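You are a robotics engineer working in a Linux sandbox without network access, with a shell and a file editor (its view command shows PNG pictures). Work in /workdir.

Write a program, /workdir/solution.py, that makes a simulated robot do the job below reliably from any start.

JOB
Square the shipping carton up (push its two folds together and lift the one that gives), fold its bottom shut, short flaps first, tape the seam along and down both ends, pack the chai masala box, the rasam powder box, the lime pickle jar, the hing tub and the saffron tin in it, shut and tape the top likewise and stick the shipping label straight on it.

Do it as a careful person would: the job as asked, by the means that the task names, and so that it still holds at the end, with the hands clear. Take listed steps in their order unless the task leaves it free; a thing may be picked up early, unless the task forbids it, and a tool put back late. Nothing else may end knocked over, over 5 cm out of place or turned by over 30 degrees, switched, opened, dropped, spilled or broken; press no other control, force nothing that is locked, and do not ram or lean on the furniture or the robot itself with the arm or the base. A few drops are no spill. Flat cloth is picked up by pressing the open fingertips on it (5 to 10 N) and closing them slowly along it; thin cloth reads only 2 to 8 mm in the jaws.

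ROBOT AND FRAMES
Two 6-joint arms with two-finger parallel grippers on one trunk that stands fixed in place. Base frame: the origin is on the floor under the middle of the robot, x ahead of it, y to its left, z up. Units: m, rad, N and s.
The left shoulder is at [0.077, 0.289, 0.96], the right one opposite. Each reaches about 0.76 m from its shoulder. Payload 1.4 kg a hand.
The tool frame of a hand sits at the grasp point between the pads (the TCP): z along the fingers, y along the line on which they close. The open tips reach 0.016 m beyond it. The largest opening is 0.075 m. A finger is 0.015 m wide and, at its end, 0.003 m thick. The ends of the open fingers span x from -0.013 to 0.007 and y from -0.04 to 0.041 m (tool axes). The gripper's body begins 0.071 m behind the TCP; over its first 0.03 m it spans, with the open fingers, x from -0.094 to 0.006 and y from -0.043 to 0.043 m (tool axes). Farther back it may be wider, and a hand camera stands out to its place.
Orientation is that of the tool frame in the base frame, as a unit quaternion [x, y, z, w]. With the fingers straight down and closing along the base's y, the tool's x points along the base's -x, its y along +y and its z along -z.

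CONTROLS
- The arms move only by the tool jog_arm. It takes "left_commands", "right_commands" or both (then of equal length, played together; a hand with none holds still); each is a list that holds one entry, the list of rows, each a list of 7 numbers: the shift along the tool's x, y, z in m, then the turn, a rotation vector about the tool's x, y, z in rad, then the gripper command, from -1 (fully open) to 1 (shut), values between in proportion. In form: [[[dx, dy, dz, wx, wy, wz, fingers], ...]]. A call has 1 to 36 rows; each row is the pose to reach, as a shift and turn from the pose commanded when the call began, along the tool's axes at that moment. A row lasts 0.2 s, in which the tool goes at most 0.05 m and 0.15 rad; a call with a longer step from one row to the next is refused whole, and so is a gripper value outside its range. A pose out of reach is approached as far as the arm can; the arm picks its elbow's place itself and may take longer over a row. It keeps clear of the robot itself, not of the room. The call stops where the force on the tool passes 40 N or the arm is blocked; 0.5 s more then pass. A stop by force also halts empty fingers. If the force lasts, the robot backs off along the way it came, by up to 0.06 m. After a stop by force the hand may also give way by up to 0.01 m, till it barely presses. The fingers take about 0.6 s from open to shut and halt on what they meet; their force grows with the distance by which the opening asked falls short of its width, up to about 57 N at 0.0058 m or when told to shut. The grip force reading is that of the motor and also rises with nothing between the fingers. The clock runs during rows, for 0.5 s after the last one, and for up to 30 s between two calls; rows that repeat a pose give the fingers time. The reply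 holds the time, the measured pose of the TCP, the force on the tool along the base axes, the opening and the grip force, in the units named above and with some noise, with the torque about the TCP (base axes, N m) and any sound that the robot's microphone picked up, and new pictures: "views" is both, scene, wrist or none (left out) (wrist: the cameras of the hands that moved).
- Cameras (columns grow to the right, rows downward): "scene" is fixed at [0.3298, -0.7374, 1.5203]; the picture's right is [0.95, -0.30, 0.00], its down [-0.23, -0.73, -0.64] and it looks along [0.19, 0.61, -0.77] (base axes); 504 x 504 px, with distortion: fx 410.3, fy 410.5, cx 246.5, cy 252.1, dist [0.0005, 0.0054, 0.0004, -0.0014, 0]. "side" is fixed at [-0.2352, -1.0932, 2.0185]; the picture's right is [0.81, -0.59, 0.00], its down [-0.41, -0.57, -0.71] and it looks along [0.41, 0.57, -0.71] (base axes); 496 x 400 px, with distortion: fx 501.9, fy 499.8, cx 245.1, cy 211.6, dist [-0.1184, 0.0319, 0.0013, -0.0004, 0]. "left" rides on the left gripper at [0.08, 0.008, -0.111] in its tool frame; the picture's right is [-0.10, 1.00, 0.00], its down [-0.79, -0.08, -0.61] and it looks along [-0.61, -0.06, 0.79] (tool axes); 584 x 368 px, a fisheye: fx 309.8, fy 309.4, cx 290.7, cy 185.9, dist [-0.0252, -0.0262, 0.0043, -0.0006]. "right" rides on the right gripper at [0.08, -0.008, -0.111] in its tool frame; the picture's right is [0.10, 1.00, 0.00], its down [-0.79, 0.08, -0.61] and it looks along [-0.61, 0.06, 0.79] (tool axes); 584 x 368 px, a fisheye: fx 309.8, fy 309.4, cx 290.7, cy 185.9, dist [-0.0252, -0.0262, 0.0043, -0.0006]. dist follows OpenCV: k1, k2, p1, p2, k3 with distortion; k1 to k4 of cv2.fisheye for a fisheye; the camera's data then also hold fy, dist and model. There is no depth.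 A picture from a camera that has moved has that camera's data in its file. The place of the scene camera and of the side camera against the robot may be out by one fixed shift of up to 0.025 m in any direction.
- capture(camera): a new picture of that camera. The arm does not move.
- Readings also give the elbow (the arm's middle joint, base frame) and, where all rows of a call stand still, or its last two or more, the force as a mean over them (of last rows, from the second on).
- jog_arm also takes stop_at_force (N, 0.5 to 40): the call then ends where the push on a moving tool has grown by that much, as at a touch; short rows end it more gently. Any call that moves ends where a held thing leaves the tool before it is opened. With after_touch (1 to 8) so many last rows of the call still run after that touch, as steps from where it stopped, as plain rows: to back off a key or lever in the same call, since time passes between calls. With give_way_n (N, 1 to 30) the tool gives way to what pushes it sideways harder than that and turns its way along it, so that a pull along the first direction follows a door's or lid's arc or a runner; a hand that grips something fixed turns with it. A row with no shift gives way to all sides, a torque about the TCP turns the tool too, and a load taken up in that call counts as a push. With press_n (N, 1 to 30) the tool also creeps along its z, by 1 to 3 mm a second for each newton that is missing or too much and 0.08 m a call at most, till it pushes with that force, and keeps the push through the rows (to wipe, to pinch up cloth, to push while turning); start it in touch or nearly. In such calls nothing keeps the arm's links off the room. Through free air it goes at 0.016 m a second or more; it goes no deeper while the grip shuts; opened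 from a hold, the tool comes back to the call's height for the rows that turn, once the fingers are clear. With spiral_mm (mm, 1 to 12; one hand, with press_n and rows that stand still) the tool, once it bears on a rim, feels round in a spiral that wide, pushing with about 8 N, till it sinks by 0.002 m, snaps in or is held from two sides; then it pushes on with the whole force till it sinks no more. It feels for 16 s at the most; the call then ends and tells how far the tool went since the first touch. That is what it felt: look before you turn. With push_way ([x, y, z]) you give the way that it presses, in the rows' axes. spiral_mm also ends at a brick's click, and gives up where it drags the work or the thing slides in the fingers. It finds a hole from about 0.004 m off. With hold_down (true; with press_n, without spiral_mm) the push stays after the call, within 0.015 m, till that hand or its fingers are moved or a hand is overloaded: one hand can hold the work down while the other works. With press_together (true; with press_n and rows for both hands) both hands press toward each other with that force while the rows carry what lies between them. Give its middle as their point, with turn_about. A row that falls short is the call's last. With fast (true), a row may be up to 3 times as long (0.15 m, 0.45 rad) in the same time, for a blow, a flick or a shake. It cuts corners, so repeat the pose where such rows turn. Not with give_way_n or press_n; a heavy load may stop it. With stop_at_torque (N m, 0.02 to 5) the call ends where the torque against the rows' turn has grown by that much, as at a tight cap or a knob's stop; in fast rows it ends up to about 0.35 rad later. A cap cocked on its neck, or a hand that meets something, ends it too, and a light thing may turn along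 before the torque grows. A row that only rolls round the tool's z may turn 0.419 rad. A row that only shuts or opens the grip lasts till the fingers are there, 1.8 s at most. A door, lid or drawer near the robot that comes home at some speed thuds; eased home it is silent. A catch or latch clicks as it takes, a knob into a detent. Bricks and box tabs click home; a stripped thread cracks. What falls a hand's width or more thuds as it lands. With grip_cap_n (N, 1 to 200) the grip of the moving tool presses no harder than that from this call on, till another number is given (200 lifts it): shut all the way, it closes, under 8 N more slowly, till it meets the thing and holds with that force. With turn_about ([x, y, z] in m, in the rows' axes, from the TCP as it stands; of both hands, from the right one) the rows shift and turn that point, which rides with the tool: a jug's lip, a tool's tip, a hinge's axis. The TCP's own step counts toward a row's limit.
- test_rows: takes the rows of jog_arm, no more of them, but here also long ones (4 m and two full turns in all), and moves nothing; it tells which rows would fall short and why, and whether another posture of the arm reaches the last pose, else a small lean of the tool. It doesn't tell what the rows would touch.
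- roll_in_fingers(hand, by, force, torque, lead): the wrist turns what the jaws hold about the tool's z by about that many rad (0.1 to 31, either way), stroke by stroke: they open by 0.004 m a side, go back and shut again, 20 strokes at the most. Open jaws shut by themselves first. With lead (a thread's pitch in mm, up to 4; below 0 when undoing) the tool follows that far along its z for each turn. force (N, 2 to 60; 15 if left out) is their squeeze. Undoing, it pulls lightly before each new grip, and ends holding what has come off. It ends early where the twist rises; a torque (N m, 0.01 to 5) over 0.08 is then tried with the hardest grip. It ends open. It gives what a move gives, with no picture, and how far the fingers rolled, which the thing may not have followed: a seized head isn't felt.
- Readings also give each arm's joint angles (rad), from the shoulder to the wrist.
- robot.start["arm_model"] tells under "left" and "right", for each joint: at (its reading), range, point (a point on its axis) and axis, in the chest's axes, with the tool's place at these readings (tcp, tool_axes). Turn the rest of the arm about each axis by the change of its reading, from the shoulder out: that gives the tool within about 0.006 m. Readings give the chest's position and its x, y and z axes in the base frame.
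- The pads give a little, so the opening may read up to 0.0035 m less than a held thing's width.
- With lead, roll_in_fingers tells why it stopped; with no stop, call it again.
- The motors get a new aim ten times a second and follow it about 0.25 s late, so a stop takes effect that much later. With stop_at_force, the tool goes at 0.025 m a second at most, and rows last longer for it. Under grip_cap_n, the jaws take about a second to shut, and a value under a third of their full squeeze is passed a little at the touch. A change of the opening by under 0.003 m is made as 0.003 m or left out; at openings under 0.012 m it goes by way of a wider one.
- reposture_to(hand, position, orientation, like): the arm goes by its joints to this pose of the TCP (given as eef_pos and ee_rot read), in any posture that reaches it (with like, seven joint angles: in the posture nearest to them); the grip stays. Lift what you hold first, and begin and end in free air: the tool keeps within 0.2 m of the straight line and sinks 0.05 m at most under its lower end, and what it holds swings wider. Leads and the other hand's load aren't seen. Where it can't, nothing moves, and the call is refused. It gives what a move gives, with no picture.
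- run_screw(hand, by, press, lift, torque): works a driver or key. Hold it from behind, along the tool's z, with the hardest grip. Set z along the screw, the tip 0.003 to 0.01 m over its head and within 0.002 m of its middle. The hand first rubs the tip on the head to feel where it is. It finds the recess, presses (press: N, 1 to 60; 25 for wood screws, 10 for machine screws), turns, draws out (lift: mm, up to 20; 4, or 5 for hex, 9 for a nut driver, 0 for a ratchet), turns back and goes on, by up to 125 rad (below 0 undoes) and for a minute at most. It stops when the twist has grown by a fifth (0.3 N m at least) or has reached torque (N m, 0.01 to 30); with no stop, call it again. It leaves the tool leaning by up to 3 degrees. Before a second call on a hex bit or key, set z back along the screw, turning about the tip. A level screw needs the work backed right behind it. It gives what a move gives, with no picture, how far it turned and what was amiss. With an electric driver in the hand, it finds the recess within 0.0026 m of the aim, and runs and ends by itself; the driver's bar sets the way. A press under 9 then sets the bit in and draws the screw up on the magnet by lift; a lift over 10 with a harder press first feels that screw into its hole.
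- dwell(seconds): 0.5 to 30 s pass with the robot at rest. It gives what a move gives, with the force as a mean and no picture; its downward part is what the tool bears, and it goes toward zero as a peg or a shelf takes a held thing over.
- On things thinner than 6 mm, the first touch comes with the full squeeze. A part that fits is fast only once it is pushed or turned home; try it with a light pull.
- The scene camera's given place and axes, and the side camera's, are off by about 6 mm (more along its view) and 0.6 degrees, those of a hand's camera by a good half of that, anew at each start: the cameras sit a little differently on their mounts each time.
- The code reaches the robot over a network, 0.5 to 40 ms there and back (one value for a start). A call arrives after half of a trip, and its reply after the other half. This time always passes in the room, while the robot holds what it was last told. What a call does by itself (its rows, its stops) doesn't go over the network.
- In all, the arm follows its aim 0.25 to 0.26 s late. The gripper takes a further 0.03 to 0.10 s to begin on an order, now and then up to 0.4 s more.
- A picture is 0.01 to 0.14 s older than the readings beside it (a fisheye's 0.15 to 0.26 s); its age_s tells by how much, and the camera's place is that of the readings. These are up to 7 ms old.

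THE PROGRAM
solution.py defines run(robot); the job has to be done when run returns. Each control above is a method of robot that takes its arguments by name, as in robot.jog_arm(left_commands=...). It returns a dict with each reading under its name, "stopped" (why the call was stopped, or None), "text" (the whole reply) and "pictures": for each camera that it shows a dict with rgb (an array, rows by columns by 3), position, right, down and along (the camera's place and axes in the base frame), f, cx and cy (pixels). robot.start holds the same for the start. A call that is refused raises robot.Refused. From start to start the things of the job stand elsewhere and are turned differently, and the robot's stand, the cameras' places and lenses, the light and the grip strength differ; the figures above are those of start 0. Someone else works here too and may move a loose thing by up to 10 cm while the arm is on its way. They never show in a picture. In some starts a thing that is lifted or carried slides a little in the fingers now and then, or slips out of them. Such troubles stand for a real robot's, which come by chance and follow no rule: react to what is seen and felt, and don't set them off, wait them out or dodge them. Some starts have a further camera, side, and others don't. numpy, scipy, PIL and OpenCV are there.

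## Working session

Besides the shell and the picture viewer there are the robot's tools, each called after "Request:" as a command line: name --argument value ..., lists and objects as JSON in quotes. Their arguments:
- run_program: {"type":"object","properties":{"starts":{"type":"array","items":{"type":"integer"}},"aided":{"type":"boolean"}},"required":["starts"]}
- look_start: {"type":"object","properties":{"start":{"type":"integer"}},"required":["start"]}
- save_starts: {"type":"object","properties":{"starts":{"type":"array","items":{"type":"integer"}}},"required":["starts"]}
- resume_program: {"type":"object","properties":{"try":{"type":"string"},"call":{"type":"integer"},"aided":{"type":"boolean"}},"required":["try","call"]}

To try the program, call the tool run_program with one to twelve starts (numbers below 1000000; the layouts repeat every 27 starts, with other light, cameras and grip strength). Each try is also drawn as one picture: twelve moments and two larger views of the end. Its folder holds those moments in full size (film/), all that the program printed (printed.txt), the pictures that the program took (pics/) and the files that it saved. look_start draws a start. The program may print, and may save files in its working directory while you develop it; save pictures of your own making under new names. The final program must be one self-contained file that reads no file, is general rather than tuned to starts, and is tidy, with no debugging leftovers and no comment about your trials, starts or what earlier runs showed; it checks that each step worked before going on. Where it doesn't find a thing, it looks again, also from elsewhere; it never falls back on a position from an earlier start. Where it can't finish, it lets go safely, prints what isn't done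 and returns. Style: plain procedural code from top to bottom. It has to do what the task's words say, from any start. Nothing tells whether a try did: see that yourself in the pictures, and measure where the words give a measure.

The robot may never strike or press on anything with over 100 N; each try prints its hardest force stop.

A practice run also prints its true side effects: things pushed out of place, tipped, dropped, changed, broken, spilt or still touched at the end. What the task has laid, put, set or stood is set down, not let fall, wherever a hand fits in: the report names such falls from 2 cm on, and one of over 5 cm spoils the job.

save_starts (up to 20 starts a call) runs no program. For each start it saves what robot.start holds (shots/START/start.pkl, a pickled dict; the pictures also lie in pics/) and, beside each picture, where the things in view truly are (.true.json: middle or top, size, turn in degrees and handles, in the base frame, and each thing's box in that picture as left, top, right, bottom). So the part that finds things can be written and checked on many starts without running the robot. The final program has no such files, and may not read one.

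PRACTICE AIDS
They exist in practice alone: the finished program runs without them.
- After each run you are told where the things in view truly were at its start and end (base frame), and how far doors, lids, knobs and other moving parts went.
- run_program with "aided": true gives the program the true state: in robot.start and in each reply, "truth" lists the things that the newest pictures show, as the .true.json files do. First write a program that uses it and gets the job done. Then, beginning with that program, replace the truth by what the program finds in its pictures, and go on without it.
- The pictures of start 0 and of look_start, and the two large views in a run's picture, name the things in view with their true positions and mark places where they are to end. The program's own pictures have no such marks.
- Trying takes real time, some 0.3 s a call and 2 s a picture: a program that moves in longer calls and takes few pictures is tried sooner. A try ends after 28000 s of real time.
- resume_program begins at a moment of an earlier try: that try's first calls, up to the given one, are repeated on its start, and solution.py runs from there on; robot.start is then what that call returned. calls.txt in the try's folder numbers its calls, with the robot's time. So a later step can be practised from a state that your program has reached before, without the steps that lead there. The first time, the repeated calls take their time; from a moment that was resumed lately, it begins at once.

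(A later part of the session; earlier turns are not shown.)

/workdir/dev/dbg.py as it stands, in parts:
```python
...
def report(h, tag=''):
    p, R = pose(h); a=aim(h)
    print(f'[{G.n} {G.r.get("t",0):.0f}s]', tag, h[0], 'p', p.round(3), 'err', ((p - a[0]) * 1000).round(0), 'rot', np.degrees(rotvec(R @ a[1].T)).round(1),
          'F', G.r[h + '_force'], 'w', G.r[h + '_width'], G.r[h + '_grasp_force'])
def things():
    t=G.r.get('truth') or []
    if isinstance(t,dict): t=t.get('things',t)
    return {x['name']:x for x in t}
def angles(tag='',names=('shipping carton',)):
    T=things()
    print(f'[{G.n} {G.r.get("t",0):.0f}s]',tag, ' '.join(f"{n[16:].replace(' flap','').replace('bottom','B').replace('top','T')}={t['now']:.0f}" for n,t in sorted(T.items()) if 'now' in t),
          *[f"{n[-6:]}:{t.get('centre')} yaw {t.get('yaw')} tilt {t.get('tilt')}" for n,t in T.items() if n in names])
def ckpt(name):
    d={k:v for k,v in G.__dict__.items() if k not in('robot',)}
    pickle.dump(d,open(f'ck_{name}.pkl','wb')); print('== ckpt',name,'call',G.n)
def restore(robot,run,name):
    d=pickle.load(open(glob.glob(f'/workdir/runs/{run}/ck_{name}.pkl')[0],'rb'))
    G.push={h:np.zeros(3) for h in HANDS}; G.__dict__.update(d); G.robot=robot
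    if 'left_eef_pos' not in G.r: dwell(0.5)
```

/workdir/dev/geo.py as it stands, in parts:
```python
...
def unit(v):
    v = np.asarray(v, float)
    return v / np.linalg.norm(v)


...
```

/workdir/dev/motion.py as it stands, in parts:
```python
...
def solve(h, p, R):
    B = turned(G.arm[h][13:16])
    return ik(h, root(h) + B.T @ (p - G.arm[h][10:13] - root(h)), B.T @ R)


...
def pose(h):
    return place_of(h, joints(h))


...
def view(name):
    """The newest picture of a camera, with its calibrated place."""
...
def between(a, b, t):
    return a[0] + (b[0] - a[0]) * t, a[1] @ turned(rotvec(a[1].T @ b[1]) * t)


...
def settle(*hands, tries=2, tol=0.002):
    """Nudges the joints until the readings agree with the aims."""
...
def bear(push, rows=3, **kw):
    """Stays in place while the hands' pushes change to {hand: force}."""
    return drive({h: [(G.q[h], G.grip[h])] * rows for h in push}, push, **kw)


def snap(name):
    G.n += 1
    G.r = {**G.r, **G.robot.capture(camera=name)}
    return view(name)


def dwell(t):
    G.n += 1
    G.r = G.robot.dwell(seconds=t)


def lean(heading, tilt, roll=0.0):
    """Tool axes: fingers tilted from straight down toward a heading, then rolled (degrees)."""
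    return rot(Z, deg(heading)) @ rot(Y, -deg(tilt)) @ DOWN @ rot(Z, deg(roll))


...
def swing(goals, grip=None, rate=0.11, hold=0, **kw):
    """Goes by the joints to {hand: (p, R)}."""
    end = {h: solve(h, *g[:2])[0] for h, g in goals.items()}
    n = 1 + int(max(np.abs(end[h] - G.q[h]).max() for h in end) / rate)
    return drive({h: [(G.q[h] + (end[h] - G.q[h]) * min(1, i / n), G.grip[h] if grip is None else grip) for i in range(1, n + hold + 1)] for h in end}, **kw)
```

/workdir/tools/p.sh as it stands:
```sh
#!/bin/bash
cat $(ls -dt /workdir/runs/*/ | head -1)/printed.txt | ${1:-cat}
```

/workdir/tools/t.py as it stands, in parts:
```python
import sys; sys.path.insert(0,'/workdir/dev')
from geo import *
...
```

Request:
resume_program --try "011_start5" --call 13 --aided true

```text
start 5: the program ran to its end; ended at 78 s after 20 calls; force stops 0; side effects: none; picture: runs/017_start5/film.png
truly, at the start (base frame, m): shipping carton middle [0.478, -0.105, 0.742], turned -90.0 degrees; chai masala box middle [0.479, 0.19, 0.777], turned -68.0 degrees; shipping carton inside top [0.433, -0.105, 0.828], turned -90.0 degrees; rasam powder box middle [0.333, 0.112, 0.777], turned 81.0 degrees; lime pickle jar middle [0.588, 0.282, 0.775], turned -138.0 degrees; hing tub middle [0.658, 0.027, 0.771], turned -71.0 degrees; saffron tin middle [0.469, 0.352, 0.758], turned 96.0 degrees; shipping label middle [0.603, 0.14, 0.815], turned -90.0 degrees; shipping carton left bottom flap middle [0.388, -0.07, 0.749], turned to 0.0 degrees (shut 90.0, open 0.0); shipping carton front bottom flap middle [0.384, -0.105, 0.742], turned to 0.0 degrees (shut 90.0, open 0.0); shipping carton left wall middle [0.478, -0.07, 0.749], turned to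 2.0 degrees (shut 90.0, open 0.0); shipping carton back bottom flap middle [0.384, -0.275, 0.752], turned to 0.0 degrees (shut 90.0, open 0.0); shipping carton right bottom flap middle [0.388, -0.31, 0.745], turned to -0.0 degrees (shut 90.0, open 0.0); shipping carton back wall middle [0.478, -0.275, 0.752], turned to 178.0 degrees (shut 90.0, open 0.0); label feeder middle [0.629, 0.14, 0.777], turned -90.0 degrees; shipping carton left top flap middle [0.568, -0.07, 0.749], turned to 0.0 degrees (shut 90.0, open 0.0)
truly, at the end (base frame, m): shipping carton middle [0.476, -0.077, 0.742], turned -88.0 degrees; chai masala box middle [0.479, 0.19, 0.777], turned -68.0 degrees; shipping carton inside top [0.432, -0.079, 0.829], turned -88.0 degrees; rasam powder box middle [0.333, 0.112, 0.777], turned 81.0 degrees; lime pickle jar middle [0.588, 0.282, 0.775], turned -138.0 degrees; hing tub middle [0.658, 0.027, 0.771], turned -71.0 degrees; saffron tin middle [0.469, 0.352, 0.758], turned 96.0 degrees; shipping label middle [0.603, 0.14, 0.815], turned -90.0 degrees; shipping carton left wall middle [0.475, -0.042, 0.749], turned to 2.0 degrees (shut 90.0, open 0.0); shipping carton left top flap middle [0.565, -0.038, 0.748], turned to 0.3 degrees (shut 90.0, open 0.0); shipping carton left bottom flap middle [0.385, -0.046, 0.748], turned to 0.3 degrees (shut 90.0, open 0.0); shipping carton front top flap middle [0.57, -0.073, 0.742], turned to 0.0 degrees (shut 90.0, open 0.0); shipping carton front bottom flap middle [0.383, -0.081, 0.742], turned to -0.0 degrees (shut 90.0, open 0.0); label feeder middle [0.629, 0.14, 0.777], turned -90.0 degrees; shipping carton right wall middle [0.485, -0.282, 0.745], turned to 2.0 degrees (shut 90.0, open 0.0); shipping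 carton back wall middle [0.484, -0.247, 0.752], turned to 178.0 degrees (shut 90.0, open 0.0)
truly, parts that move: shipping carton left bottom flap turns from 90 (shut) to 0 (open) degrees: 0 at the start, 0 to 0.3 on the way, 0.3 at the end; shipping carton front bottom flap turns from 90 (shut) to 0 (open) degrees: 0 at the start, 0 to 0.1 on the way, -0 at the end; shipping carton left wall turns from 90 (shut) to 0 (open) degrees: 2 at the start, 2 to 2 on the way, 2 at the end; shipping carton back bottom flap turns from 90 (shut) to 0 (open) degrees: 0 at the start, 0 to 0 on the way, 0 at the end; shipping carton right bottom flap turns from 90 (shut) to 0 (open) degrees: -0 at the start, -0 to -0 on the way, -0 at the end; shipping carton back wall turns from 90 (shut) to 0 (open) degrees: 178 at the start, 178 to 178 on the way, 178 at the end; shipping carton left top flap turns from 90 (shut) to 0 (open) degrees: 0 at the start, 0 to 0.3 on the way, 0.3 at the end; shipping carton right wall turns from 90 (shut) to 0 (open) degrees: 2 at the start, 2 to 2 on the way, 2 at the end
[22 52s] crack back T=0 back wall=178 front B=0 left B=0 left T=0 left wall=2 right B=-0 carton:[0.48, -0.092, 0.754] yaw -90.0 tilt 4
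[23 53s] 13 back T=0 back wall=178 front B=0 left B=0 left T=0 left wall=2 right B=-0 carton:[0.48, -0.092, 0.754] yaw -90.0 tilt 4
[24 55s] (30, 0, -0.04) AC 0.398 aim 0.403 back T=0 back wall=178 front B=0 left B=0 left T=0 left wall=2 right B=-0 right wall=2 carton:[0.479, -0.091, 0.766] yaw -91.0 tilt 11
[25 57s] (60, 0, -0.06) AC 0.401 aim 0.365 back wall=178 front B=0 front T=-0 left B=0 left T=0 left wall=2 right B=-0 right wall=2 carton:[0.481, -0.087, 0.784] yaw -90.0 tilt 19
[26 58s] (75, 0, -0.07, 0, 0.01) AC 0.400 aim 0.331 back wall=178 front B=0 front T=-0 left B=0 left T=0 left wall=2 right B=-0 right wall=2 carton:[0.486, -0.086, 0.788] yaw -88.0 tilt 22
== ckpt s75 call 26
[27 61s] (100, 20, -0.07, 0.012, 0.012) AC 0.399 aim 0.271 back wall=178 front B=0 front T=0 left B=0 left T=0 left wall=2 right B=-0 right wall=2 carton:[0.478, -0.065, 0.818] yaw -85.0 tilt 16
[28 63s] (120, 40, -0.07, 0.012, 0.012) AC 0.401 aim 0.223 back B=0 back T=0 back wall=178 front B=0 left B=0 left T=0 left wall=2 right B=-0 carton:[0.503, -0.085, 0.894] yaw -88.0 tilt 2
[30 66s] (90, 0, -0.07, 0.012, 0.012) AC 0.400 aim 0.293 back B=0 back wall=178 front B=0 front T=0 left B=0 left T=0 left wall=2 right B=-0 carton:[0.482, -0.058, 0.788] yaw -86.0 tilt 22
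[31 68s] free back wall=178 front B=-0 front T=0 left B=0 left T=0 left wall=2 right wall=2 carton:[0.476, -0.077, 0.742] yaw -88.0 tilt 0
[33 78s] free back wall=178 front B=-0 front T=0 left B=0 left T=0 left wall=2 right wall=2 carton:[0.476, -0.077, 0.742] yaw -88.0 tilt 0
== ckpt sq call 33
```

```bash
cd /workdir; cat > solution.py <<'E'
import sys; sys.path.insert(0, '/workdir/dev')
from dbg import *
def wall(): return max(t.get('now',0) for n,t in things().items() if n.endswith(('left wall','right wall')))
def run(robot):
    restore(robot,'011_start5','cal')
    f=G.flat.copy(); A=rot(Z,f[2]); W=lambda x,y,z: V(f[0],f[1],TABLE)+A@V(x,y,z)
    first=True
    for ll,rl,hz in ((35,-15,.004),(35,30,.008),(35,30,.011),(25,-15,.004),(35,-28,.002),(42,-15,.004)):
        RL=rot(Y,deg(-10))@lean(-90,ll,-90); RR=rot(Y,deg(-8))@lean(90,rl,90)
        if first: swing({'left':tip(W(0,.222,.1),RL),'right':tip(W(0,-.222,.1),RR)}); first=False
        go({'left':[tip(W(0,.217,.012),RL)],'right':[tip(W(0,-.222,hz+.005),RR)]}); settle('left','right')
        go({'left':[tip(W(0,.208,0),RL)]*3,'right':[tip(W(0,-.215,hz),RR)]*3},step=0.005,push={'left':V(0,0,-5)})
        go({'right':[tip(W(0,-.207,hz),RR)]*3},step=0.005,push={'right':V(0,3,0),'left':V(0,-3,-5)})
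        bear({'left':V(0,-8,-6),'right':V(0,7,0)},rows=4)
        go({'right':[tip(W(0,-.207,0.028+hz),RR)]*2},step=0.005,views='scene')
        for F in (10,13,16,19,22,25,28):
            bear({'left':V(0,-F,-6),'right':V(0,F,-1)},views='scene')
            if wall()>5: break
            if max(np.linalg.norm(pose(h)[0]-aim(h)[0]) for h in HANDS)>0.03: print('slipped'); break
        angles(f'{ll} {rl} {hz} F={F}'); report('left'); report('right')
        bear({'left':V(0,-3,-4),'right':V(0,3,0)})
        go({'right':[tip(W(0,-.207,hz),RR)]*2},step=0.008)
        go({'left':[tip(W(0,.225,.02),RL)],'right':[tip(W(0,-.225,.02),RR)]},push={'left':0*Z,'right':0*Z},views='scene')
        T=things(); print('    rest',wall())
        b=T['shipping carton back wall']; f[:2]=V(*b['centre'][:2])+V(0.001,.085+.004)
E
```

```text
(no output)
```

Request:
resume_program --try "011_start5" --call 13 --aided true

```text
start 5: the program crashed; ended at 70 s after 23 calls; force stops 0; side effects: order label is still touched; order chai is still touched; picture: runs/018_start5/film.png
truly, at the start (base frame, m): shipping carton middle [0.478, -0.105, 0.742], turned -90.0 degrees; chai masala box middle [0.479, 0.19, 0.777], turned -68.0 degrees; shipping carton inside top [0.433, -0.105, 0.828], turned -90.0 degrees; rasam powder box middle [0.333, 0.112, 0.777], turned 81.0 degrees; lime pickle jar middle [0.588, 0.282, 0.775], turned -138.0 degrees; hing tub middle [0.658, 0.027, 0.771], turned -71.0 degrees; saffron tin middle [0.469, 0.352, 0.758], turned 96.0 degrees; shipping label middle [0.603, 0.14, 0.815], turned -90.0 degrees; shipping carton left bottom flap middle [0.388, -0.07, 0.749], turned to 0.0 degrees (shut 90.0, open 0.0); shipping carton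 front bottom flap middle [0.384, -0.105, 0.742], turned to 0.0 degrees (shut 90.0, open 0.0); shipping carton left wall middle [0.478, -0.07, 0.749], turned to 2.0 degrees (shut 90.0, open 0.0); shipping carton back bottom flap middle [0.384, -0.275, 0.752], turned to 0.0 degrees (shut 90.0, open 0.0); shipping carton right bottom flap middle [0.388, -0.31, 0.745], turned to -0.0 degrees (shut 90.0, open 0.0); shipping carton back wall middle [0.478, -0.275, 0.752], turned to 178.0 degrees (shut 90.0, open 0.0); label feeder middle [0.629, 0.14, 0.777], turned -90.0 degrees; shipping carton left top flap middle [0.568, -0.07, 0.749], turned to 0.0 degrees (shut 90.0, open 0.0)
truly, at the end (base frame, m): shipping carton middle [0.469, -0.048, 0.742], turned -90.0 degrees; chai masala box middle [0.479, 0.19, 0.777], turned -68.0 degrees; shipping carton inside top [0.425, -0.048, 0.828], turned -90.0 degrees; rasam powder box middle [0.333, 0.112, 0.777], turned 81.0 degrees; lime pickle jar middle [0.588, 0.282, 0.775], turned -138.0 degrees; hing tub middle [0.658, 0.027, 0.771], turned -71.0 degrees; saffron tin middle [0.469, 0.352, 0.758], turned 96.0 degrees; shipping label middle [0.603, 0.141, 0.816], turned -91.0 degrees; shipping carton left wall middle [0.469, -0.013, 0.749], turned to 2.0 degrees (shut 90.0, open 0.0); red tape gun middle [0.487, -0.526, 0.769], turned 10.0 degrees; shipping carton left bottom flap middle [0.379, -0.013, 0.749], turned to 0.0 degrees (shut 90.0, open 0.0); shipping carton left top flap middle [0.559, -0.013, 0.749], turned to 0.0 degrees (shut 90.0, open 0.0); shipping carton right wall middle [0.469, -0.253, 0.745], turned to 2.0 degrees (shut 90.0, open 0.0); shipping carton front bottom flap middle [0.376, -0.048,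 0.742], turned to 0.0 degrees (shut 90.0, open 0.0); shipping carton front top flap middle [0.563, -0.048, 0.742], turned to 0.1 degrees (shut 90.0, open 0.0); shipping carton right top flap middle [0.559, -0.253, 0.745], turned to -0.0 degrees (shut 90.0, open 0.0)
truly, parts that move: shipping carton left bottom flap turns from 90 (shut) to 0 (open) degrees: 0 at the start, 0 to 0 on the way, 0 at the end; shipping carton front bottom flap turns from 90 (shut) to 0 (open) degrees: 0 at the start, 0 to 0 on the way, 0 at the end; shipping carton left wall turns from 90 (shut) to 0 (open) degrees: 2 at the start, 2 to 2 on the way, 2 at the end; shipping carton back bottom flap turns from 90 (shut) to 0 (open) degrees: 0 at the start, 0 to 0.1 on the way, 0.1 at the end; shipping carton right bottom flap turns from 90 (shut) to 0 (open) degrees: -0 at the start, -0 to -0 on the way, -0 at the end; shipping carton back wall turns from 90 (shut) to 0 (open) degrees: 178 at the start, 178 to 178 on the way, 178 at the end; shipping carton left top flap turns from 90 (shut) to 0 (open) degrees: 0 at the start, 0 to 0 on the way, 0 at the end; shipping carton right wall turns from 90 (shut) to 0 (open) degrees: 2 at the start, 2 to 2 on the way, 2 at the end
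slipped
[22 50s] 35 -15 0.004 F=10 back T=0 back wall=178 left B=0 left T=0 left wall=2 right B=-0 right T=-0 right wall=2 carton:[0.471, -0.1, 0.742] yaw -90.0 tilt 0
[22 50s]  l p [ 0.485 -0.008  0.762] err [  9. -39.   9.] rot [-6.  -4.3 -3.2] F [-2.8, 3.6, 7.6] w 0.0 45.2
[22 50s]  r p [ 0.482 -0.341  0.779] err [ 4. 48. -8.] rot [9.2 0.4 1.8] F [3.7, -1.1, -3.0] w 0.0 45.1
    rest 2.0
slipped
[33 66s] 35 30 0.008 F=10 back B=0 back wall=178 front B=0 front T=0 left B=0 left T=0 left wall=2 right B=-0 carton:[0.469, -0.048, 0.742] yaw -90.0 tilt 0
[33 66s]  l p [0.475 0.061 0.768] err [ 5.  8. 15.] rot [1.8 0.6 3.6] F [-15.4, 11.9, 17.3] w 0.0 45.1
[33 66s]  r p [ 0.461 -0.333  0.794] err [-11.  46.   4.] rot [9.2 4.7 0.7] F [2.3, -1.8, -2.6] w 0.0 45.4
    rest 2.0
Traceback (most recent call last):
  File "solution.py", line 25, in run
    b=T['shipping carton back wall']; f[:2]=V(*b['centre'][:2])+V(0.001,.085+.004)
      ~^^^^^^^^^^^^^^^^^^^^^^^^^^^^^
KeyError: 'shipping carton back wall'
```

```bash
cd /workdir; tools/p.sh | head -12
```

```text
slipped
[22 50s] 35 -15 0.004 F=10 back T=0 back wall=178 left B=0 left T=0 left wall=2 right B=-0 right T=-0 right wall=2 carton:[0.471, -0.1, 0.742] yaw -90.0 tilt 0
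[22 50s]  l p [ 0.485 -0.008  0.762] err [  9. -39.   9.] rot [-6.  -4.3 -3.2] F [-2.8, 3.6, 7.6] w 0.0 45.2
[22 50s]  r p [ 0.482 -0.341  0.779] err [ 4. 48. -8.] rot [9.2 0.4 1.8] F [3.7, -1.1, -3.0] w 0.0 45.1
    rest 2.0
slipped
[33 66s] 35 30 0.008 F=10 back B=0 back wall=178 front B=0 front T=0 left B=0 left T=0 left wall=2 right B=-0 carton:[0.469, -0.048, 0.742] yaw -90.0 tilt 0
[33 66s]  l p [0.475 0.061 0.768] err [ 5.  8. 15.] rot [1.8 0.6 3.6] F [-15.4, 11.9, 17.3] w 0.0 45.1
[33 66s]  r p [ 0.461 -0.333  0.794] err [-11.  46.   4.] rot [9.2 4.7 0.7] F [2.3, -1.8, -2.6] w 0.0 45.4
    rest 2.0
Traceback (most recent call last):
```

```bash
cd /workdir; cat > solution.py <<'E'
import sys; sys.path.insert(0, '/workdir/dev')
from dbg import *
def wall(): return max(t.get('now',0) for n,t in things().items() if n.endswith(('left wall','right wall')))
def run(robot):
    restore(robot,'011_start5','cal')
    f=G.flat.copy(); A=rot(Z,f[2]); W=lambda x,y,z: V(f[0],f[1],TABLE)+A@V(x,y,z)
    first=True
    for ll,rl,hz in ((22,-12,.001),(12,-12,.001),(22,-4,.001),(12,25,.009),(22,-22,.001)):
        RL=rot(Y,deg(-12))@lean(-90,ll,-90); RR=rot(Y,deg(-5))@lean(90,rl,90)
        if first: swing({'left':tip(W(0,.222,.1),RL),'right':tip(W(0,-.222,.1),RR)}); first=False
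        go({'left':[tip(W(0,.217,.012),RL)],'right':[tip(W(0,-.225,hz+.005),RR)]}); settle('left','right')
        go({'left':[tip(W(0,.208,0),RL)]*3,'right':[tip(W(0,-.215,hz),RR)]*3},step=0.005,push={'left':V(0,0,-5)})
        go({'right':[tip(W(0,-.207,hz),RR)]*3},step=0.005,push={'right':V(0,3,0),'left':V(0,-3,-5)})
        bear({'left':V(0,-8,-6),'right':V(0,7,0)},rows=4,views='wrist')
        go({'right':[tip(W(0,-.207,0.028+hz),RR)]*2},step=0.005,views='scene'); angles('lifted')
        for F in (10,13,16,19,22,25,28):
            bear({'left':V(0,-F,-6),'right':V(0,F,-1)},views='scene')
            if wall()>5: break
            if max(np.linalg.norm(pose(h)[0]-aim(h)[0]) for h in HANDS)>0.03: print('slipped'); break
        angles(f'{ll} {rl} {hz} F={F}'); report('left'); report('right')
        bear({'left':V(0,-3,-4),'right':V(0,3,0)})
        go({'right':[tip(W(0,-.207,hz),RR)]*2},step=0.008)
        go({'left':[tip(W(0,.225,.02),RL)],'right':[tip(W(0,-.225,.02),RR)]},push={'left':0*Z,'right':0*Z},views='scene')
        T=things(); print('    rest',wall())
        if 'shipping carton' in T: f[:2]=V(*T['shipping carton']['centre'][:2])+V(0.001,-.085+.004)
E
```

```text
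(no output)
```

Request:
resume_program --try "011_start5" --call 13 --aided true

```text
start 5: the program ran to its end; ended at 138 s after 77 calls; force stops 0; side effects: none; picture: runs/019_start5/film.png
truly, at the start (base frame, m): shipping carton middle [0.478, -0.105, 0.742], turned -90.0 degrees; chai masala box middle [0.479, 0.19, 0.777], turned -68.0 degrees; shipping carton inside top [0.433, -0.105, 0.828], turned -90.0 degrees; rasam powder box middle [0.333, 0.112, 0.777], turned 81.0 degrees; lime pickle jar middle [0.588, 0.282, 0.775], turned -138.0 degrees; hing tub middle [0.658, 0.027, 0.771], turned -71.0 degrees; saffron tin middle [0.469, 0.352, 0.758], turned 96.0 degrees; shipping label middle [0.603, 0.14, 0.815], turned -90.0 degrees; shipping carton left bottom flap middle [0.388, -0.07, 0.749], turned to 0.0 degrees (shut 90.0, open 0.0); shipping carton front bottom flap middle [0.384, -0.105, 0.742], turned to 0.0 degrees (shut 90.0, open 0.0); shipping carton left wall middle [0.478, -0.07, 0.749], turned to 2.0 degrees (shut 90.0, open 0.0); shipping carton back bottom flap middle [0.384, -0.275, 0.752], turned to 0.0 degrees (shut 90.0, open 0.0); shipping carton right bottom flap middle [0.388, -0.31, 0.745], turned to -0.0 degrees (shut 90.0, open 0.0); shipping carton back wall middle [0.478, -0.275, 0.752], turned to 178.0 degrees (shut 90.0, open 0.0); label feeder middle [0.629, 0.14, 0.777], turned -90.0 degrees; shipping carton left top flap middle [0.568, -0.07, 0.749], turned to 0.0 degrees (shut 90.0, open 0.0)
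truly, at the end (base frame, m): shipping carton middle [0.484, -0.12, 0.742], turned -90.0 degrees; chai masala box middle [0.479, 0.19, 0.777], turned -68.0 degrees; shipping carton inside top [0.44, -0.12, 0.829], turned -90.0 degrees; rasam powder box middle [0.333, 0.112, 0.777], turned 81.0 degrees; lime pickle jar middle [0.588, 0.282, 0.775], turned -138.0 degrees; hing tub middle [0.658, 0.027, 0.771], turned -71.0 degrees; saffron tin middle [0.469, 0.352, 0.758], turned 96.0 degrees; shipping label middle [0.603, 0.14, 0.815], turned -90.0 degrees; red tape gun middle [0.486, -0.528, 0.769], turned 10.0 degrees; shipping carton left wall middle [0.484, -0.085, 0.749], turned to 2.0 degrees (shut 90.0, open 0.0); shipping carton right bottom flap middle [0.395, -0.326, 0.745], turned to 0.0 degrees (shut 90.0, open 0.0); shipping carton back wall middle [0.485, -0.29, 0.752], turned to 178.0 degrees (shut 90.0, open 0.0); shipping carton left bottom flap middle [0.394, -0.085, 0.749], turned to 0.0 degrees (shut 90.0, open 0.0); shipping carton left top flap middle [0.574, -0.085, 0.749], turned to 0.0 degrees (shut 90.0, open 0.0); shipping carton back bottom flap middle [0.391, -0.29, 0.751], turned to 0.1 degrees (shut 90.0, open 0.0); shipping carton back top flap middle [0.579, -0.29, 0.751], turned to 0.1 degrees (shut 90.0, open 0.0)
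truly, parts that move: shipping carton left bottom flap turns from 90 (shut) to 0 (open) degrees: 0 at the start, 0 to 0 on the way, 0 at the end; shipping carton front bottom flap turns from 90 (shut) to 0 (open) degrees: 0 at the start, 0 to 0 on the way, 0 at the end; shipping carton left wall turns from 90 (shut) to 0 (open) degrees: 2 at the start, 2 to 10.6 on the way, 2 at the end; shipping carton back bottom flap turns from 90 (shut) to 0 (open) degrees: 0 at the start, 0 to 0.1 on the way, 0.1 at the end; shipping carton right bottom flap turns from 90 (shut) to 0 (open) degrees: -0 at the start, -0 to -0 on the way, 0 at the end; shipping carton back wall turns from 90 (shut) to 0 (open) degrees: 178 at the start, 169.4 to 178 on the way, 178 at the end; shipping carton left top flap turns from 90 (shut) to 0 (open) degrees: 0 at the start, 0 to 0 on the way, 0 at the end; shipping carton right wall turns from 90 (shut) to 0 (open) degrees: 2 at the start, 2 to 2 on the way, 2 at the end
T=0 left wall=2 right B=-0 carton:[0.479, -0.107, 0.748] yaw -90.0 tilt 3
[26 56s] 22 -12 0.001 F=22 back B=0 back T=0 back wall=169 left B=0 left T=0 left wall=11 right B=-0 carton:[0.479, -0.107, 0.742] yaw -89.0 tilt 0
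[26 56s]  l p [0.477 0.012 0.759] err [  2. -16.   4.] rot [-1.9 -1.  -0.6] F [-5.4, 21.7, 6.2] w 0.0 44.7
[26 56s]  r p [ 0.483 -0.386  0.783] err [ 4.  3. -2.] rot [ 1.  -0.3  0.7] F [-0.3, -19.9, 0.1] w 0.0 45.0
    rest 2.0
[36 69s] lifted back B=0 back wall=178 front B=0 left B=0 left T=0 left wall=2 right B=-0 carton:[0.48, -0.11, 0.747] yaw -90.0 tilt 3
[41 74s] 12 -12 0.001 F=22 back B=0 back wall=171 front B=0 left B=0 left T=0 left wall=9 right B=-0 carton:[0.48, -0.11, 0.742] yaw -89.0 tilt 0
[41 74s]  l p [0.475 0.007 0.759] err [ -3. -16.   4.] rot [-3.   0.1 -0.5] F [-5.5, 23.0, 8.0] w 0.0 45.1
[41 74s]  r p [ 0.479 -0.389  0.779] err [-2.  3. -6.] rot [-0.3  1.3 -0.1] F [-0.5, -20.6, -0.6] w 0.0 45.3
    rest 2.0
[51 87s] lifted back B=0 back wall=178 front B=0 left B=0 left T=0 left wall=2 right B=-0 carton:[0.48, -0.116, 0.747] yaw -90.0 tilt 2
[55 92s] 22 -4 0.001 F=19 back B=0 back wall=171 front B=0 left B=0 left T=0 left wall=9 right B=-0 carton:[0.479, -0.115, 0.742] yaw -90.0 tilt 0
[55 92s]  l p [0.478 0.005 0.759] err [ -1. -19.   4.] rot [-2.1 -1.6 -1.1] F [-9.0, 18.5, 3.2] w 0.0 44.3
[55 92s]  r p [ 0.478 -0.395  0.779] err [-4.  0. -6.] rot [-0.6  1.9  0.5] F [0.8, -19.0, -1.9] w 0.0 45.3
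    rest 2.0
[65 106s] lifted back wall=178 front B=0 left B=0 left T=0 left wall=2 right B=-0 right wall=2 carton:[0.48, -0.095, 0.748] yaw -90.0 tilt 3
[72 114s] 12 25 0.009 F=28 back wall=178 front B=0 left B=0 left T=0 left wall=2 right B=-0 right wall=2 carton:[0.48, -0.095, 0.75] yaw -90.0 tilt 4
[72 114s]  l p [0.474 0.017 0.76 ] err [-4. -2.  4.] rot [-0.3  1.1  0. ] F [-4.6, 31.6, 12.1] w 0.0 44.8
[72 114s]  r p [ 0.478 -0.381  0.79 ] err [-4. 25. -1.] rot [4.4 2.6 0.1] F [1.6, -23.3, -0.9] w 0.0 44.8
    rest 2.0
[82 128s] lifted back wall=178 front B=0 left B=0 left T=0 left wall=2 right B=-0 right T=-0 carton:[0.481, -0.11, 0.747] yaw -90.0 tilt 3
[87 134s] 22 -22 0.001 F=22 back B=0 back wall=171 left B=0 left T=0 left wall=9 right B=-0 right T=-0 carton:[0.482, -0.11, 0.742] yaw -90.0 tilt 0
[87 134s]  l p [0.479 0.008 0.759] err [ 0. -9.  5.] rot [-0.4 -1.  -0.3] F [-5.8, 23.8, 5.6] w 0.0 44.8
[87 134s]  r p [ 0.485 -0.39   0.777] err [ 3.  8. -7.] rot [0.9 0.5 0.2] F [-0.8, -19.1, -0.5] w 0.0 44.5
    rest 2.0
```

```bash
cd /workdir; tools/p.sh | head -18 | cut -c1-190
```

```text
[21 50s] lifted back B=0 back T=0 back wall=178 left B=0 left T=0 left wall=2 right B=-0 carton:[0.479, -0.107, 0.748] yaw -90.0 tilt 3
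[26 56s] 22 -12 0.001 F=22 back B=0 back T=0 back wall=169 left B=0 left T=0 left wall=11 right B=-0 carton:[0.479, -0.107, 0.742] yaw -89.0 tilt 0
[26 56s]  l p [0.477 0.012 0.759] err [  2. -16.   4.] rot [-1.9 -1.  -0.6] F [-5.4, 21.7, 6.2] w 0.0 44.7
[26 56s]  r p [ 0.483 -0.386  0.783] err [ 4.  3. -2.] rot [ 1.  -0.3  0.7] F [-0.3, -19.9, 0.1] w 0.0 45.0
    rest 2.0
[36 69s] lifted back B=0 back wall=178 front B=0 left B=0 left T=0 left wall=2 right B=-0 carton:[0.48, -0.11, 0.747] yaw -90.0 tilt 3
[41 74s] 12 -12 0.001 F=22 back B=0 back wall=171 front B=0 left B=0 left T=0 left wall=9 right B=-0 carton:[0.48, -0.11, 0.742] yaw -89.0 tilt 0
[41 74s]  l p [0.475 0.007 0.759] err [ -3. -16.   4.] rot [-3.   0.1 -0.5] F [-5.5, 23.0, 8.0] w 0.0 45.1
[41 74s]  r p [ 0.479 -0.389  0.779] err [-2.  3. -6.] rot [-0.3  1.3 -0.1] F [-0.5, -20.6, -0.6] w 0.0 45.3
    rest 2.0
[51 87s] lifted back B=0 back wall=178 front B=0 left B=0 left T=0 left wall=2 right B=-0 carton:[0.48, -0.116, 0.747] yaw -90.0 tilt 2
[55 92s] 22 -4 0.001 F=19 back B=0 back wall=171 front B=0 left B=0 left T=0 left wall=9 right B=-0 carton:[0.479, -0.115, 0.742] yaw -90.0 tilt 0
[55 92s]  l p [0.478 0.005 0.759] err [ -1. -19.   4.] rot [-2.1 -1.6 -1.1] F [-9.0, 18.5, 3.2] w 0.0 44.3
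[55 92s]  r p [ 0.478 -0.395  0.779] err [-4.  0. -6.] rot [-0.6  1.9  0.5] F [0.8, -19.0, -1.9] w 0.0 45.3
    rest 2.0
[65 106s] lifted back wall=178 front B=0 left B=0 left T=0 left wall=2 right B=-0 right wall=2 carton:[0.48, -0.095, 0.748] yaw -90.0 tilt 3
[72 114s] 12 25 0.009 F=28 back wall=178 front B=0 left B=0 left T=0 left wall=2 right B=-0 right wall=2 carton:[0.48, -0.095, 0.75] yaw -90.0 tilt 4
[72 114s]  l p [0.474 0.017 0.76 ] err [-4. -2.  4.] rot [-0.3  1.1  0. ] F [-4.6, 31.6, 12.1] w 0.0 44.8
```

```bash
cd /workdir
cat > solution.py <<'E'
import sys; sys.path.insert(0, '/workdir/dev')
from dbg import *
def run(robot):
    restore(robot,'011_start5','cal')
    f=G.flat; A=rot(Z,f[2]); W=lambda x,y,z: V(f[0],f[1],TABLE)+A@V(x,y,z)
    RL=rot(Y,deg(-12))@lean(-90,15,-90); RR=rot(Y,deg(-5))@lean(90,-8,90); hz=.001
    swing({'left':tip(W(0,.217,.1),RL),'right':tip(W(0,-.22,.1),RR)})
    go({'left':[tip(W(0,.217,.012),RL)],'right':[tip(W(0,-.225,hz+.005),RR)]}); settle('left','right')
    go({'left':[tip(W(0,.208,0),RL)]*3,'right':[tip(W(0,-.215,hz),RR)]*3},step=0.005,push={'left':V(0,0,-5)})
    go({'right':[tip(W(0,-.207,hz),RR)]*3},step=0.005,push={'right':V(0,3,0),'left':V(0,-3,-5)})
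    bear({'left':V(0,-8,-6),'right':V(0,8,0)},rows=4)
    go({'right':[tip(W(0,-.207,0.035),RR)]*2},step=0.005)
    bear({'left':V(0,-29,-6),'right':V(0,29,-1)},rows=8,views='scene'); angles('crack')
    bear({'left':V(0,-14,-5),'right':V(0,14,-1)},rows=4,views='scene'); angles('13')
    RR2=lean(80,27,80); RL2=rot(Y,deg(-15))@lean(-90,30,-90)
    def at(t,ph,b,sl=0,sr=0):
        B=V(0,b,.004); u=V(0,math.cos(deg(ph)),math.sin(deg(ph))); a=deg(180-t+ph); w=V(0,math.cos(a),math.sin(a)); n=V(0,w[2],-w[1])
        pl=B+.24*u+sl*w+n*0.007 if sl else B+.243*u-Z*.004
        pr=B+(.17-sr)*w-n*0.007*min(1,t/60)+w*0.003*max(0,1-t/60)
        k=np.clip((t-15)/60,0,1)
        return {'left':tip(W(*pl),between((X,RL),(X,RL2),np.clip((t-45)/40,0,1))[1]),'right':tip(W(*pr),between((X,RR),(X,RR2),k)[1])}
    def path(L,F,down=0):
        S=[at(*x) for x in L]; d=unit(S[-1]['left'][0]-S[-1]['right'][0])
        go({h:[s[h] for s in S] for h in HANDS},step=0.012,push={'left':-F*d-Z*down,'right':F*d},views='scene')
        tl,tr=[pose(h)[0]+pose(h)[1][:,2]*.016 for h in HANDS]
        angles(f'{L[-1]} AC {np.linalg.norm(tl-tr):.3f} aim {np.linalg.norm(S[-1]["left"][0]+S[-1]["left"][1][:,2]*.016-S[-1]["right"][0]-S[-1]["right"][1][:,2]*.016):.3f}')
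    path([(20,0,-.035),(30,0,-.04)],11,5)
    path([(45,0,-.05),(60,0,-.06)],7,4)
    path([(75,0,-.07,0,.01)],4,2)
    ckpt('s75')
    path([(85,5,-.07,0.012,.012),(100,20,-.07,.012,.012)],3)
    path([(110,30,-.07,0.012,.012),(120,40,-.07,.012,.012)],3)
    snap('side')
    path([(100,20,-.07,0.012,.012),(90,0,-.07,.012,.012)],0)
    go({'left':[(aim('left')[0]+V(0,.04,.02),RL2)],'right':[(aim('right')[0]+V(0,-.09,.02),RR2)]},views='scene'); angles('free')
    dwell(10); snap('side'); angles('free')
    ckpt('sq')
E
```

```text
(no output)
```

Request:
resume_program --try "011_start5" --call 13 --aided true

```text
start 5: the program ran to its end; ended at 78 s after 20 calls; force stops 0; side effects: none; picture: runs/020_start5/film.png
truly, at the start (base frame, m): shipping carton middle [0.478, -0.105, 0.742], turned -90.0 degrees; chai masala box middle [0.479, 0.19, 0.777], turned -68.0 degrees; shipping carton inside top [0.433, -0.105, 0.828], turned -90.0 degrees; rasam powder box middle [0.333, 0.112, 0.777], turned 81.0 degrees; lime pickle jar middle [0.588, 0.282, 0.775], turned -138.0 degrees; hing tub middle [0.658, 0.027, 0.771], turned -71.0 degrees; saffron tin middle [0.469, 0.352, 0.758], turned 96.0 degrees; shipping label middle [0.603, 0.14, 0.815], turned -90.0 degrees; shipping carton left bottom flap middle [0.388, -0.07, 0.749], turned to 0.0 degrees (shut 90.0, open 0.0); shipping carton front bottom flap middle [0.384, -0.105, 0.742], turned to 0.0 degrees (shut 90.0, open 0.0); shipping carton left wall middle [0.478, -0.07, 0.749], turned to 2.0 degrees (shut 90.0, open 0.0); shipping carton back bottom flap middle [0.384, -0.275, 0.752], turned to 0.0 degrees (shut 90.0, open 0.0); shipping carton right bottom flap middle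 [0.388, -0.31, 0.745], turned to -0.0 degrees (shut 90.0, open 0.0); shipping carton back wall middle [0.478, -0.275, 0.752], turned to 178.0 degrees (shut 90.0, open 0.0); label feeder middle [0.629, 0.14, 0.777], turned -90.0 degrees; shipping carton left top flap middle [0.568, -0.07, 0.749], turned to 0.0 degrees (shut 90.0, open 0.0)
truly, at the end (base frame, m): shipping carton middle [0.482, -0.132, 0.742], turned -91.0 degrees; chai masala box middle [0.479, 0.19, 0.777], turned -68.0 degrees; shipping carton inside top [0.437, -0.131, 0.828], turned -91.0 degrees; rasam powder box middle [0.333, 0.112, 0.777], turned 81.0 degrees; lime pickle jar middle [0.588, 0.282, 0.775], turned -138.0 degrees; hing tub middle [0.658, 0.027, 0.771], turned -71.0 degrees; saffron tin middle [0.469, 0.352, 0.758], turned 96.0 degrees; shipping label middle [0.603, 0.14, 0.815], turned -90.0 degrees; shipping carton left wall middle [0.483, -0.065, 0.809], turned to 49.3 degrees (shut 90.0, open 0.0); shipping carton left bottom flap middle [0.393, -0.064, 0.809], turned to 0.0 degrees (shut 90.0, open 0.0); shipping carton back wall middle [0.48, -0.242, 0.875], turned to 130.7 degrees (shut 90.0, open 0.0); shipping carton left top flap middle [0.573, -0.067, 0.809], turned to 0.0 degrees (shut 90.0, open 0.0); shipping carton right wall middle [0.479, -0.308, 0.807], turned to 49.3 degrees (shut 90.0, open 0.0); shipping carton back top flap middle [0.574, -0.243, 0.874], turned to 0.1 degrees (shut 90.0, open 0.0); shipping carton right top flap middle [0.569, -0.31, 0.807], turned to -0.0 degrees (shut 90.0, open 0.0); shipping carton back bottom flap middle [0.387, -0.241, 0.874], turned to 0.2 degrees (shut 90.0, open 0.0)
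truly, parts that move: shipping carton left bottom flap turns from 90 (shut) to 0 (open) degrees: 0 at the start, 0 to 0 on the way, 0 at the end; shipping carton front bottom flap turns from 90 (shut) to 0 (open) degrees: 0 at the start, 0 to 0.3 on the way, 0.3 at the end; shipping carton left wall turns from 90 (shut) to 0 (open) degrees: 2 at the start, 2 to 120.8 on the way, 49.3 at the end; shipping carton back bottom flap turns from 90 (shut) to 0 (open) degrees: 0 at the start, 0 to 0.2 on the way, 0.2 at the end; shipping carton right bottom flap turns from 90 (shut) to 0 (open) degrees: -0 at the start, -0 to -0 on the way, -0 at the end; shipping carton back wall turns from 90 (shut) to 0 (open) degrees: 178 at the start, 59.2 to 178 on the way, 130.7 at the end; shipping carton left top flap turns from 90 (shut) to 0 (open) degrees: 0 at the start, 0 to 0 on the way, 0 at the end; shipping carton right wall turns from 90 (shut) to 0 (open) degrees: 2 at the start, 2 to 120.8 on the way, 49.3 at the end
[22 52s] crack back T=0 back wall=166 left B=0 left T=0 left wall=15 right B=-0 right wall=14 carton:[0.477, -0.104, 0.742] yaw -90.0 tilt 0
[23 53s] 13 back T=0 back wall=165 left B=0 left T=0 left wall=15 right B=-0 right wall=15 carton:[0.478, -0.104, 0.742] yaw -90.0 tilt 0
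[24 55s] (30, 0, -0.04) AC 0.386 aim 0.403 back T=0 back wall=149 front B=0 left B=0 left T=0 left wall=31 right B=-0 right wall=31 carton:[0.477, -0.105, 0.742] yaw -90.0 tilt 0
[25 57s] (60, 0, -0.06) AC 0.344 aim 0.365 back T=0 back wall=115 front B=0 left B=0 left T=0 left wall=65 right B=-0 right wall=65 carton:[0.48, -0.13, 0.743] yaw -91.0 tilt 1
[26 58s] (75, 0, -0.07, 0, 0.01) AC 0.330 aim 0.331 back T=0 back wall=108 front B=0 left B=0 left T=0 left wall=72 right B=-0 right wall=72 carton:[0.48, -0.131, 0.743] yaw -91.0 tilt 1
== ckpt s75 call 26
[27 61s] (100, 20, -0.07, 0.012, 0.012) AC 0.261 aim 0.271 back T=0 back wall=82 front B=0 left B=0 left T=0 left wall=98 right B=-0 right wall=98 carton:[0.48, -0.148, 0.8] yaw -90.0 tilt 19
[28 63s] (120, 40, -0.07, 0.012, 0.012) AC 0.211 aim 0.223 back T=0 back wall=59 front B=0 left B=0 left T=0 left wall=121 right B=-0 right wall=121 carton:[0.491, -0.17, 0.843] yaw -84.0 tilt 44
[30 67s] (90, 0, -0.07, 0.012, 0.012) AC 0.287 aim 0.293 back T=0 back wall=94 left B=0 left T=0 left wall=86 right B=-0 right T=-0 right wall=86 carton:[0.482, -0.132, 0.742] yaw -91.0 tilt 0
[31 68s] free back T=0 back wall=129 left B=0 left T=0 left wall=51 right B=-0 right T=-0 right wall=51 carton:[0.482, -0.132, 0.742] yaw -91.0 tilt 0
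[33 78s] free back B=0 back T=0 back wall=131 left B=0 left T=0 left wall=49 right T=-0 right wall=49 carton:[0.482, -0.132, 0.742] yaw -91.0 tilt 0
== ckpt sq call 33
```

```bash
cd /workdir; python3 - <<'E'
s=open('solution.py').read()
a=s.index("    swing({'left':tip(W(0,.217,.1)"); b=s.index("    RR2=lean")
s=s[:a]+s[b:]
s=s.replace("restore(robot,'011_start5','cal')","restore(robot,'020_start5','s75')")
a=s.index("    path([(20,0,")
s=s[:a]+'''    RL2=rot(Y,deg(-30))@lean(-90,35,-90); RR2=rot(Y,deg(-12))@lean(90,27,90)
    path([(85,5,-.06,0.012,.012),(100,20,-.05,.012,.012)],3)
    path([(110,30,-.04,0.012,.012),(120,38,-.02,.012,.012)],3)
    path([(135,50,0,0.012,.012),(150,62,.02,.012,.012)],3)
    snap('side'); dwell(3)
    for h in HANDS: report(h)
    path([(135,50,0,0.012,.012),(120,38,-.02,.012,.012),(100,20,-.05,0.012,.012),(90,0,-.06,.012,.012)],0)
    go({'left':[(aim('left')[0]+V(0,.04,.02),RL2)],'right':[(aim('right')[0]+V(0,-.11,.04),RR2)]},views='scene'); angles('free')
    dwell(10); snap('side'); angles('free')
    dwell(30); snap('side'); angles('free')
    ckpt('sq')
'''
open('solution.py','w').write(s)
E
```

```text
(no output)
```

Request:
resume_program --try "020_start5" --call 26 --aided true

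```text
start 5: the program ran to its end; ended at 115 s after 11 calls; force stops 0; side effects: none; picture: runs/021_start5/film.png
truly, at the start (base frame, m): shipping carton middle [0.478, -0.105, 0.742], turned -90.0 degrees; chai masala box middle [0.479, 0.19, 0.777], turned -68.0 degrees; shipping carton inside top [0.433, -0.105, 0.828], turned -90.0 degrees; rasam powder box middle [0.333, 0.112, 0.777], turned 81.0 degrees; lime pickle jar middle [0.588, 0.282, 0.775], turned -138.0 degrees; hing tub middle [0.658, 0.027, 0.771], turned -71.0 degrees; saffron tin middle [0.469, 0.352, 0.758], turned 96.0 degrees; shipping label middle [0.603, 0.14, 0.815], turned -90.0 degrees; shipping carton left bottom flap middle [0.388, -0.07, 0.749], turned to 0.0 degrees (shut 90.0, open 0.0); shipping carton front bottom flap middle [0.384, -0.105, 0.742], turned to 0.0 degrees (shut 90.0, open 0.0); shipping carton left wall middle [0.478, -0.07, 0.749], turned to 2.0 degrees (shut 90.0, open 0.0); shipping carton back bottom flap middle [0.384, -0.275, 0.752], turned to 0.0 degrees (shut 90.0, open 0.0); shipping carton right bottom flap middle [0.388, -0.31, 0.745], turned to -0.0 degrees (shut 90.0, open 0.0); shipping carton back wall middle [0.478, -0.275, 0.752], turned to 178.0 degrees (shut 90.0, open 0.0); label feeder middle [0.629, 0.14, 0.777], turned -90.0 degrees; shipping carton left top flap middle [0.568, -0.07, 0.749], turned to 0.0 degrees (shut 90.0, open 0.0)
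truly, at the end (base frame, m): shipping carton middle [0.475, -0.099, 0.742], turned -88.0 degrees; chai masala box middle [0.479, 0.19, 0.777], turned -68.0 degrees; shipping carton inside top [0.43, -0.101, 0.828], turned -88.0 degrees; rasam powder box middle [0.322, 0.137, 0.777], turned 82.0 degrees; lime pickle jar middle [0.588, 0.282, 0.775], turned -138.0 degrees; hing tub middle [0.658, 0.027, 0.771], turned -71.0 degrees; saffron tin middle [0.469, 0.352, 0.758], turned 96.0 degrees; shipping label middle [0.603, 0.14, 0.815], turned -90.0 degrees; shipping carton left wall middle [0.471, -0.003, 0.825], turned to 72.5 degrees (shut 90.0, open 0.0); shipping carton left top flap middle [0.561, 0.001, 0.825], turned to 0.0 degrees (shut 90.0, open 0.0); shipping carton left bottom flap middle [0.381, -0.007, 0.825], turned to 0.0 degrees (shut 90.0, open 0.0); label feeder middle [0.629, 0.14, 0.777], turned -90.0 degrees; shipping carton front top flap middle [0.569, -0.095, 0.742], turned to 0.3 degrees (shut 90.0, open 0.0); shipping carton front bottom flap middle [0.381, -0.103, 0.742], turned to 0.8 degrees (shut 90.0, open 0.0); shipping carton right wall middle [0.481, -0.246, 0.824], turned to 72.5 degrees (shut 90.0, open 0.0); shipping carton right bottom flap middle [0.391, -0.25, 0.824], turned to -0.0 degrees (shut 90.0, open 0.0)
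truly, parts that move: shipping carton left bottom flap turns from 90 (shut) to 0 (open) degrees: 0 at the start, 0 to 0 on the way, 0 at the end; shipping carton front bottom flap turns from 90 (shut) to 0 (open) degrees: 0 at the start, 0 to 0.9 on the way, 0.8 at the end; shipping carton left wall turns from 90 (shut) to 0 (open) degrees: 2 at the start, 2 to 135 on the way, 72.5 at the end; shipping carton back bottom flap turns from 90 (shut) to 0 (open) degrees: 0 at the start, 0 to 0 on the way, 0 at the end; shipping carton right bottom flap turns from 90 (shut) to 0 (open) degrees: -0 at the start, -0 to -0 on the way, -0 at the end; shipping carton back wall turns from 90 (shut) to 0 (open) degrees: 178 at the start, 45 to 178 on the way, 91.9 at the end; shipping carton left top flap turns from 90 (shut) to 0 (open) degrees: 0 at the start, 0 to 0 on the way, 0 at the end; shipping carton right wall turns from 90 (shut) to 0 (open) degrees: 2 at the start, 2 to 135 on the way, 72.5 at the end
[27 61s] (100, 20, -0.05, 0.012, 0.012) AC 0.264 aim 0.271 back T=0 back wall=83 front B=1 left B=0 left T=0 left wall=97 right B=-0 right wall=97 carton:[0.489, -0.126, 0.803] yaw -85.0 tilt 22
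[28 63s] (120, 38, -0.02, 0.012, 0.012) AC 0.212 aim 0.223 back wall=60 front B=1 front T=0 left B=0 left T=0 left wall=120 right B=-0 right wall=120 carton:[0.489, -0.117, 0.834] yaw -82.0 tilt 39
[29 65s] (150, 62, 0.02, 0.012, 0.012) AC 0.170 aim 0.148 back wall=45 front B=1 front T=0 left B=0 left T=0 left wall=135 right B=-0 right wall=135 carton:[0.488, -0.089, 0.87] yaw -72.0 tilt 67
[31 68s]  l p [ 0.479 -0.031  0.981] err [7. 6. 2.] rot [ 1.6 -0.8  1.5] F [-6.8, 10.3, -1.7] w 0.0 45.0
[31 68s]  r p [ 0.486 -0.199  0.909] err [ 10. -14.  -7.] rot [-2.  -0.7 -1.4] F [7.1, -6.7, -2.0] w 0.0 45.1
[32 73s] (90, 0, -0.06, 0.012, 0.012) AC 0.302 aim 0.293 back wall=92 front T=0 left B=0 left T=0 left wall=88 right B=-0 right T=-0 right wall=88 carton:[0.477, -0.101, 0.767] yaw -89.0 tilt 12
[33 74s] free front B=1 front T=0 left B=0 left T=0 left wall=72 right B=-0 right wall=72 carton:[0.475, -0.099, 0.742] yaw -88.0 tilt 0
[35 85s] free front B=1 front T=0 left B=0 left T=0 left wall=72 right B=-0 right wall=72 carton:[0.475, -0.099, 0.742] yaw -88.0 tilt 0
[37 116s] free front B=1 front T=0 left B=0 left T=0 left wall=72 right B=-0 right wall=72 carton:[0.475, -0.099, 0.742] yaw -88.0 tilt 0
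== ckpt sq call 37
```

```bash
cd /workdir
cat > solution.py <<'E'
import sys; sys.path.insert(0, '/workdir/dev')
from dbg import *
def run(robot):
    restore(robot,'011_start5','cal')
    h='right'; rng=np.random.default_rng(1); cams=[]
    BODY=np.array([[0,0,.016],[.1,0,-.1],[.1,0,-.13],[-.094,0,-.071],[-.044,.045,-.071],[-.044,-.045,-.071],[-.044,0,-.2],[-.09,0,-.17],[0,0,-.17]])
    nose=V(.585,-.565,.765); mid=V(.48,-.545,.765)
    for tgt,eyep in ((mid,mid+V(0,0,.24)),(nose,nose+V(-0.01,0,.17)),(nose,nose+V(-.04,-.15,.1)),(mid,mid+V(-.08,-.2,.1)),(mid,mid+V(-.24,-.03,.13)),(mid,mid+V(-.05,.21,.1)),(nose,nose+V(-.02,.15,.1)),(nose,nose+V(.07,.1,.15))):
        best=None
        for k in range(5000):
            R=lean(rng.uniform(-180,180),rng.uniform(0,100),rng.uniform(-180,180))
            cp,cR=eye(h,np.zeros(3),R); d=cR.T@unit(tgt-eyep)
            if d[2]<0.75 or (d[1]>-0.22 and abs(d[0])<0.4) or d[1]<-0.45 or d[1]>0.1: continue
            p=eyep-cp; q,m=solve(h,p,R)
            if m<0.08: continue
            B=p+BODY@R.T
            if B[:,2].min()<0.815 or B[:,0].max()>0.68: continue
            c=np.abs(q-G.q[h]).max()*0.1-d[2]
            if best is None or c<best[0]: best=(c,p,R)
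        if best is None: print('none',eyep); continue
        up=V(0,0,.07)
        swing({h:(best[1]+up,best[2])}) if solve(h,best[1]+up,best[2])[1]>0.03 else None
        swing({h:best[1:]},hold=2,views='wrist'); cams.append(view(h))
        if solve(h,best[1]+up,best[2])[1]>0.03: swing({h:(best[1]+up,best[2])})
    pickle.dump((cams,things().get('red tape gun')),open('cams.pkl','wb')); print(things().get('red tape gun'))
E
```

```text
(no output)
```

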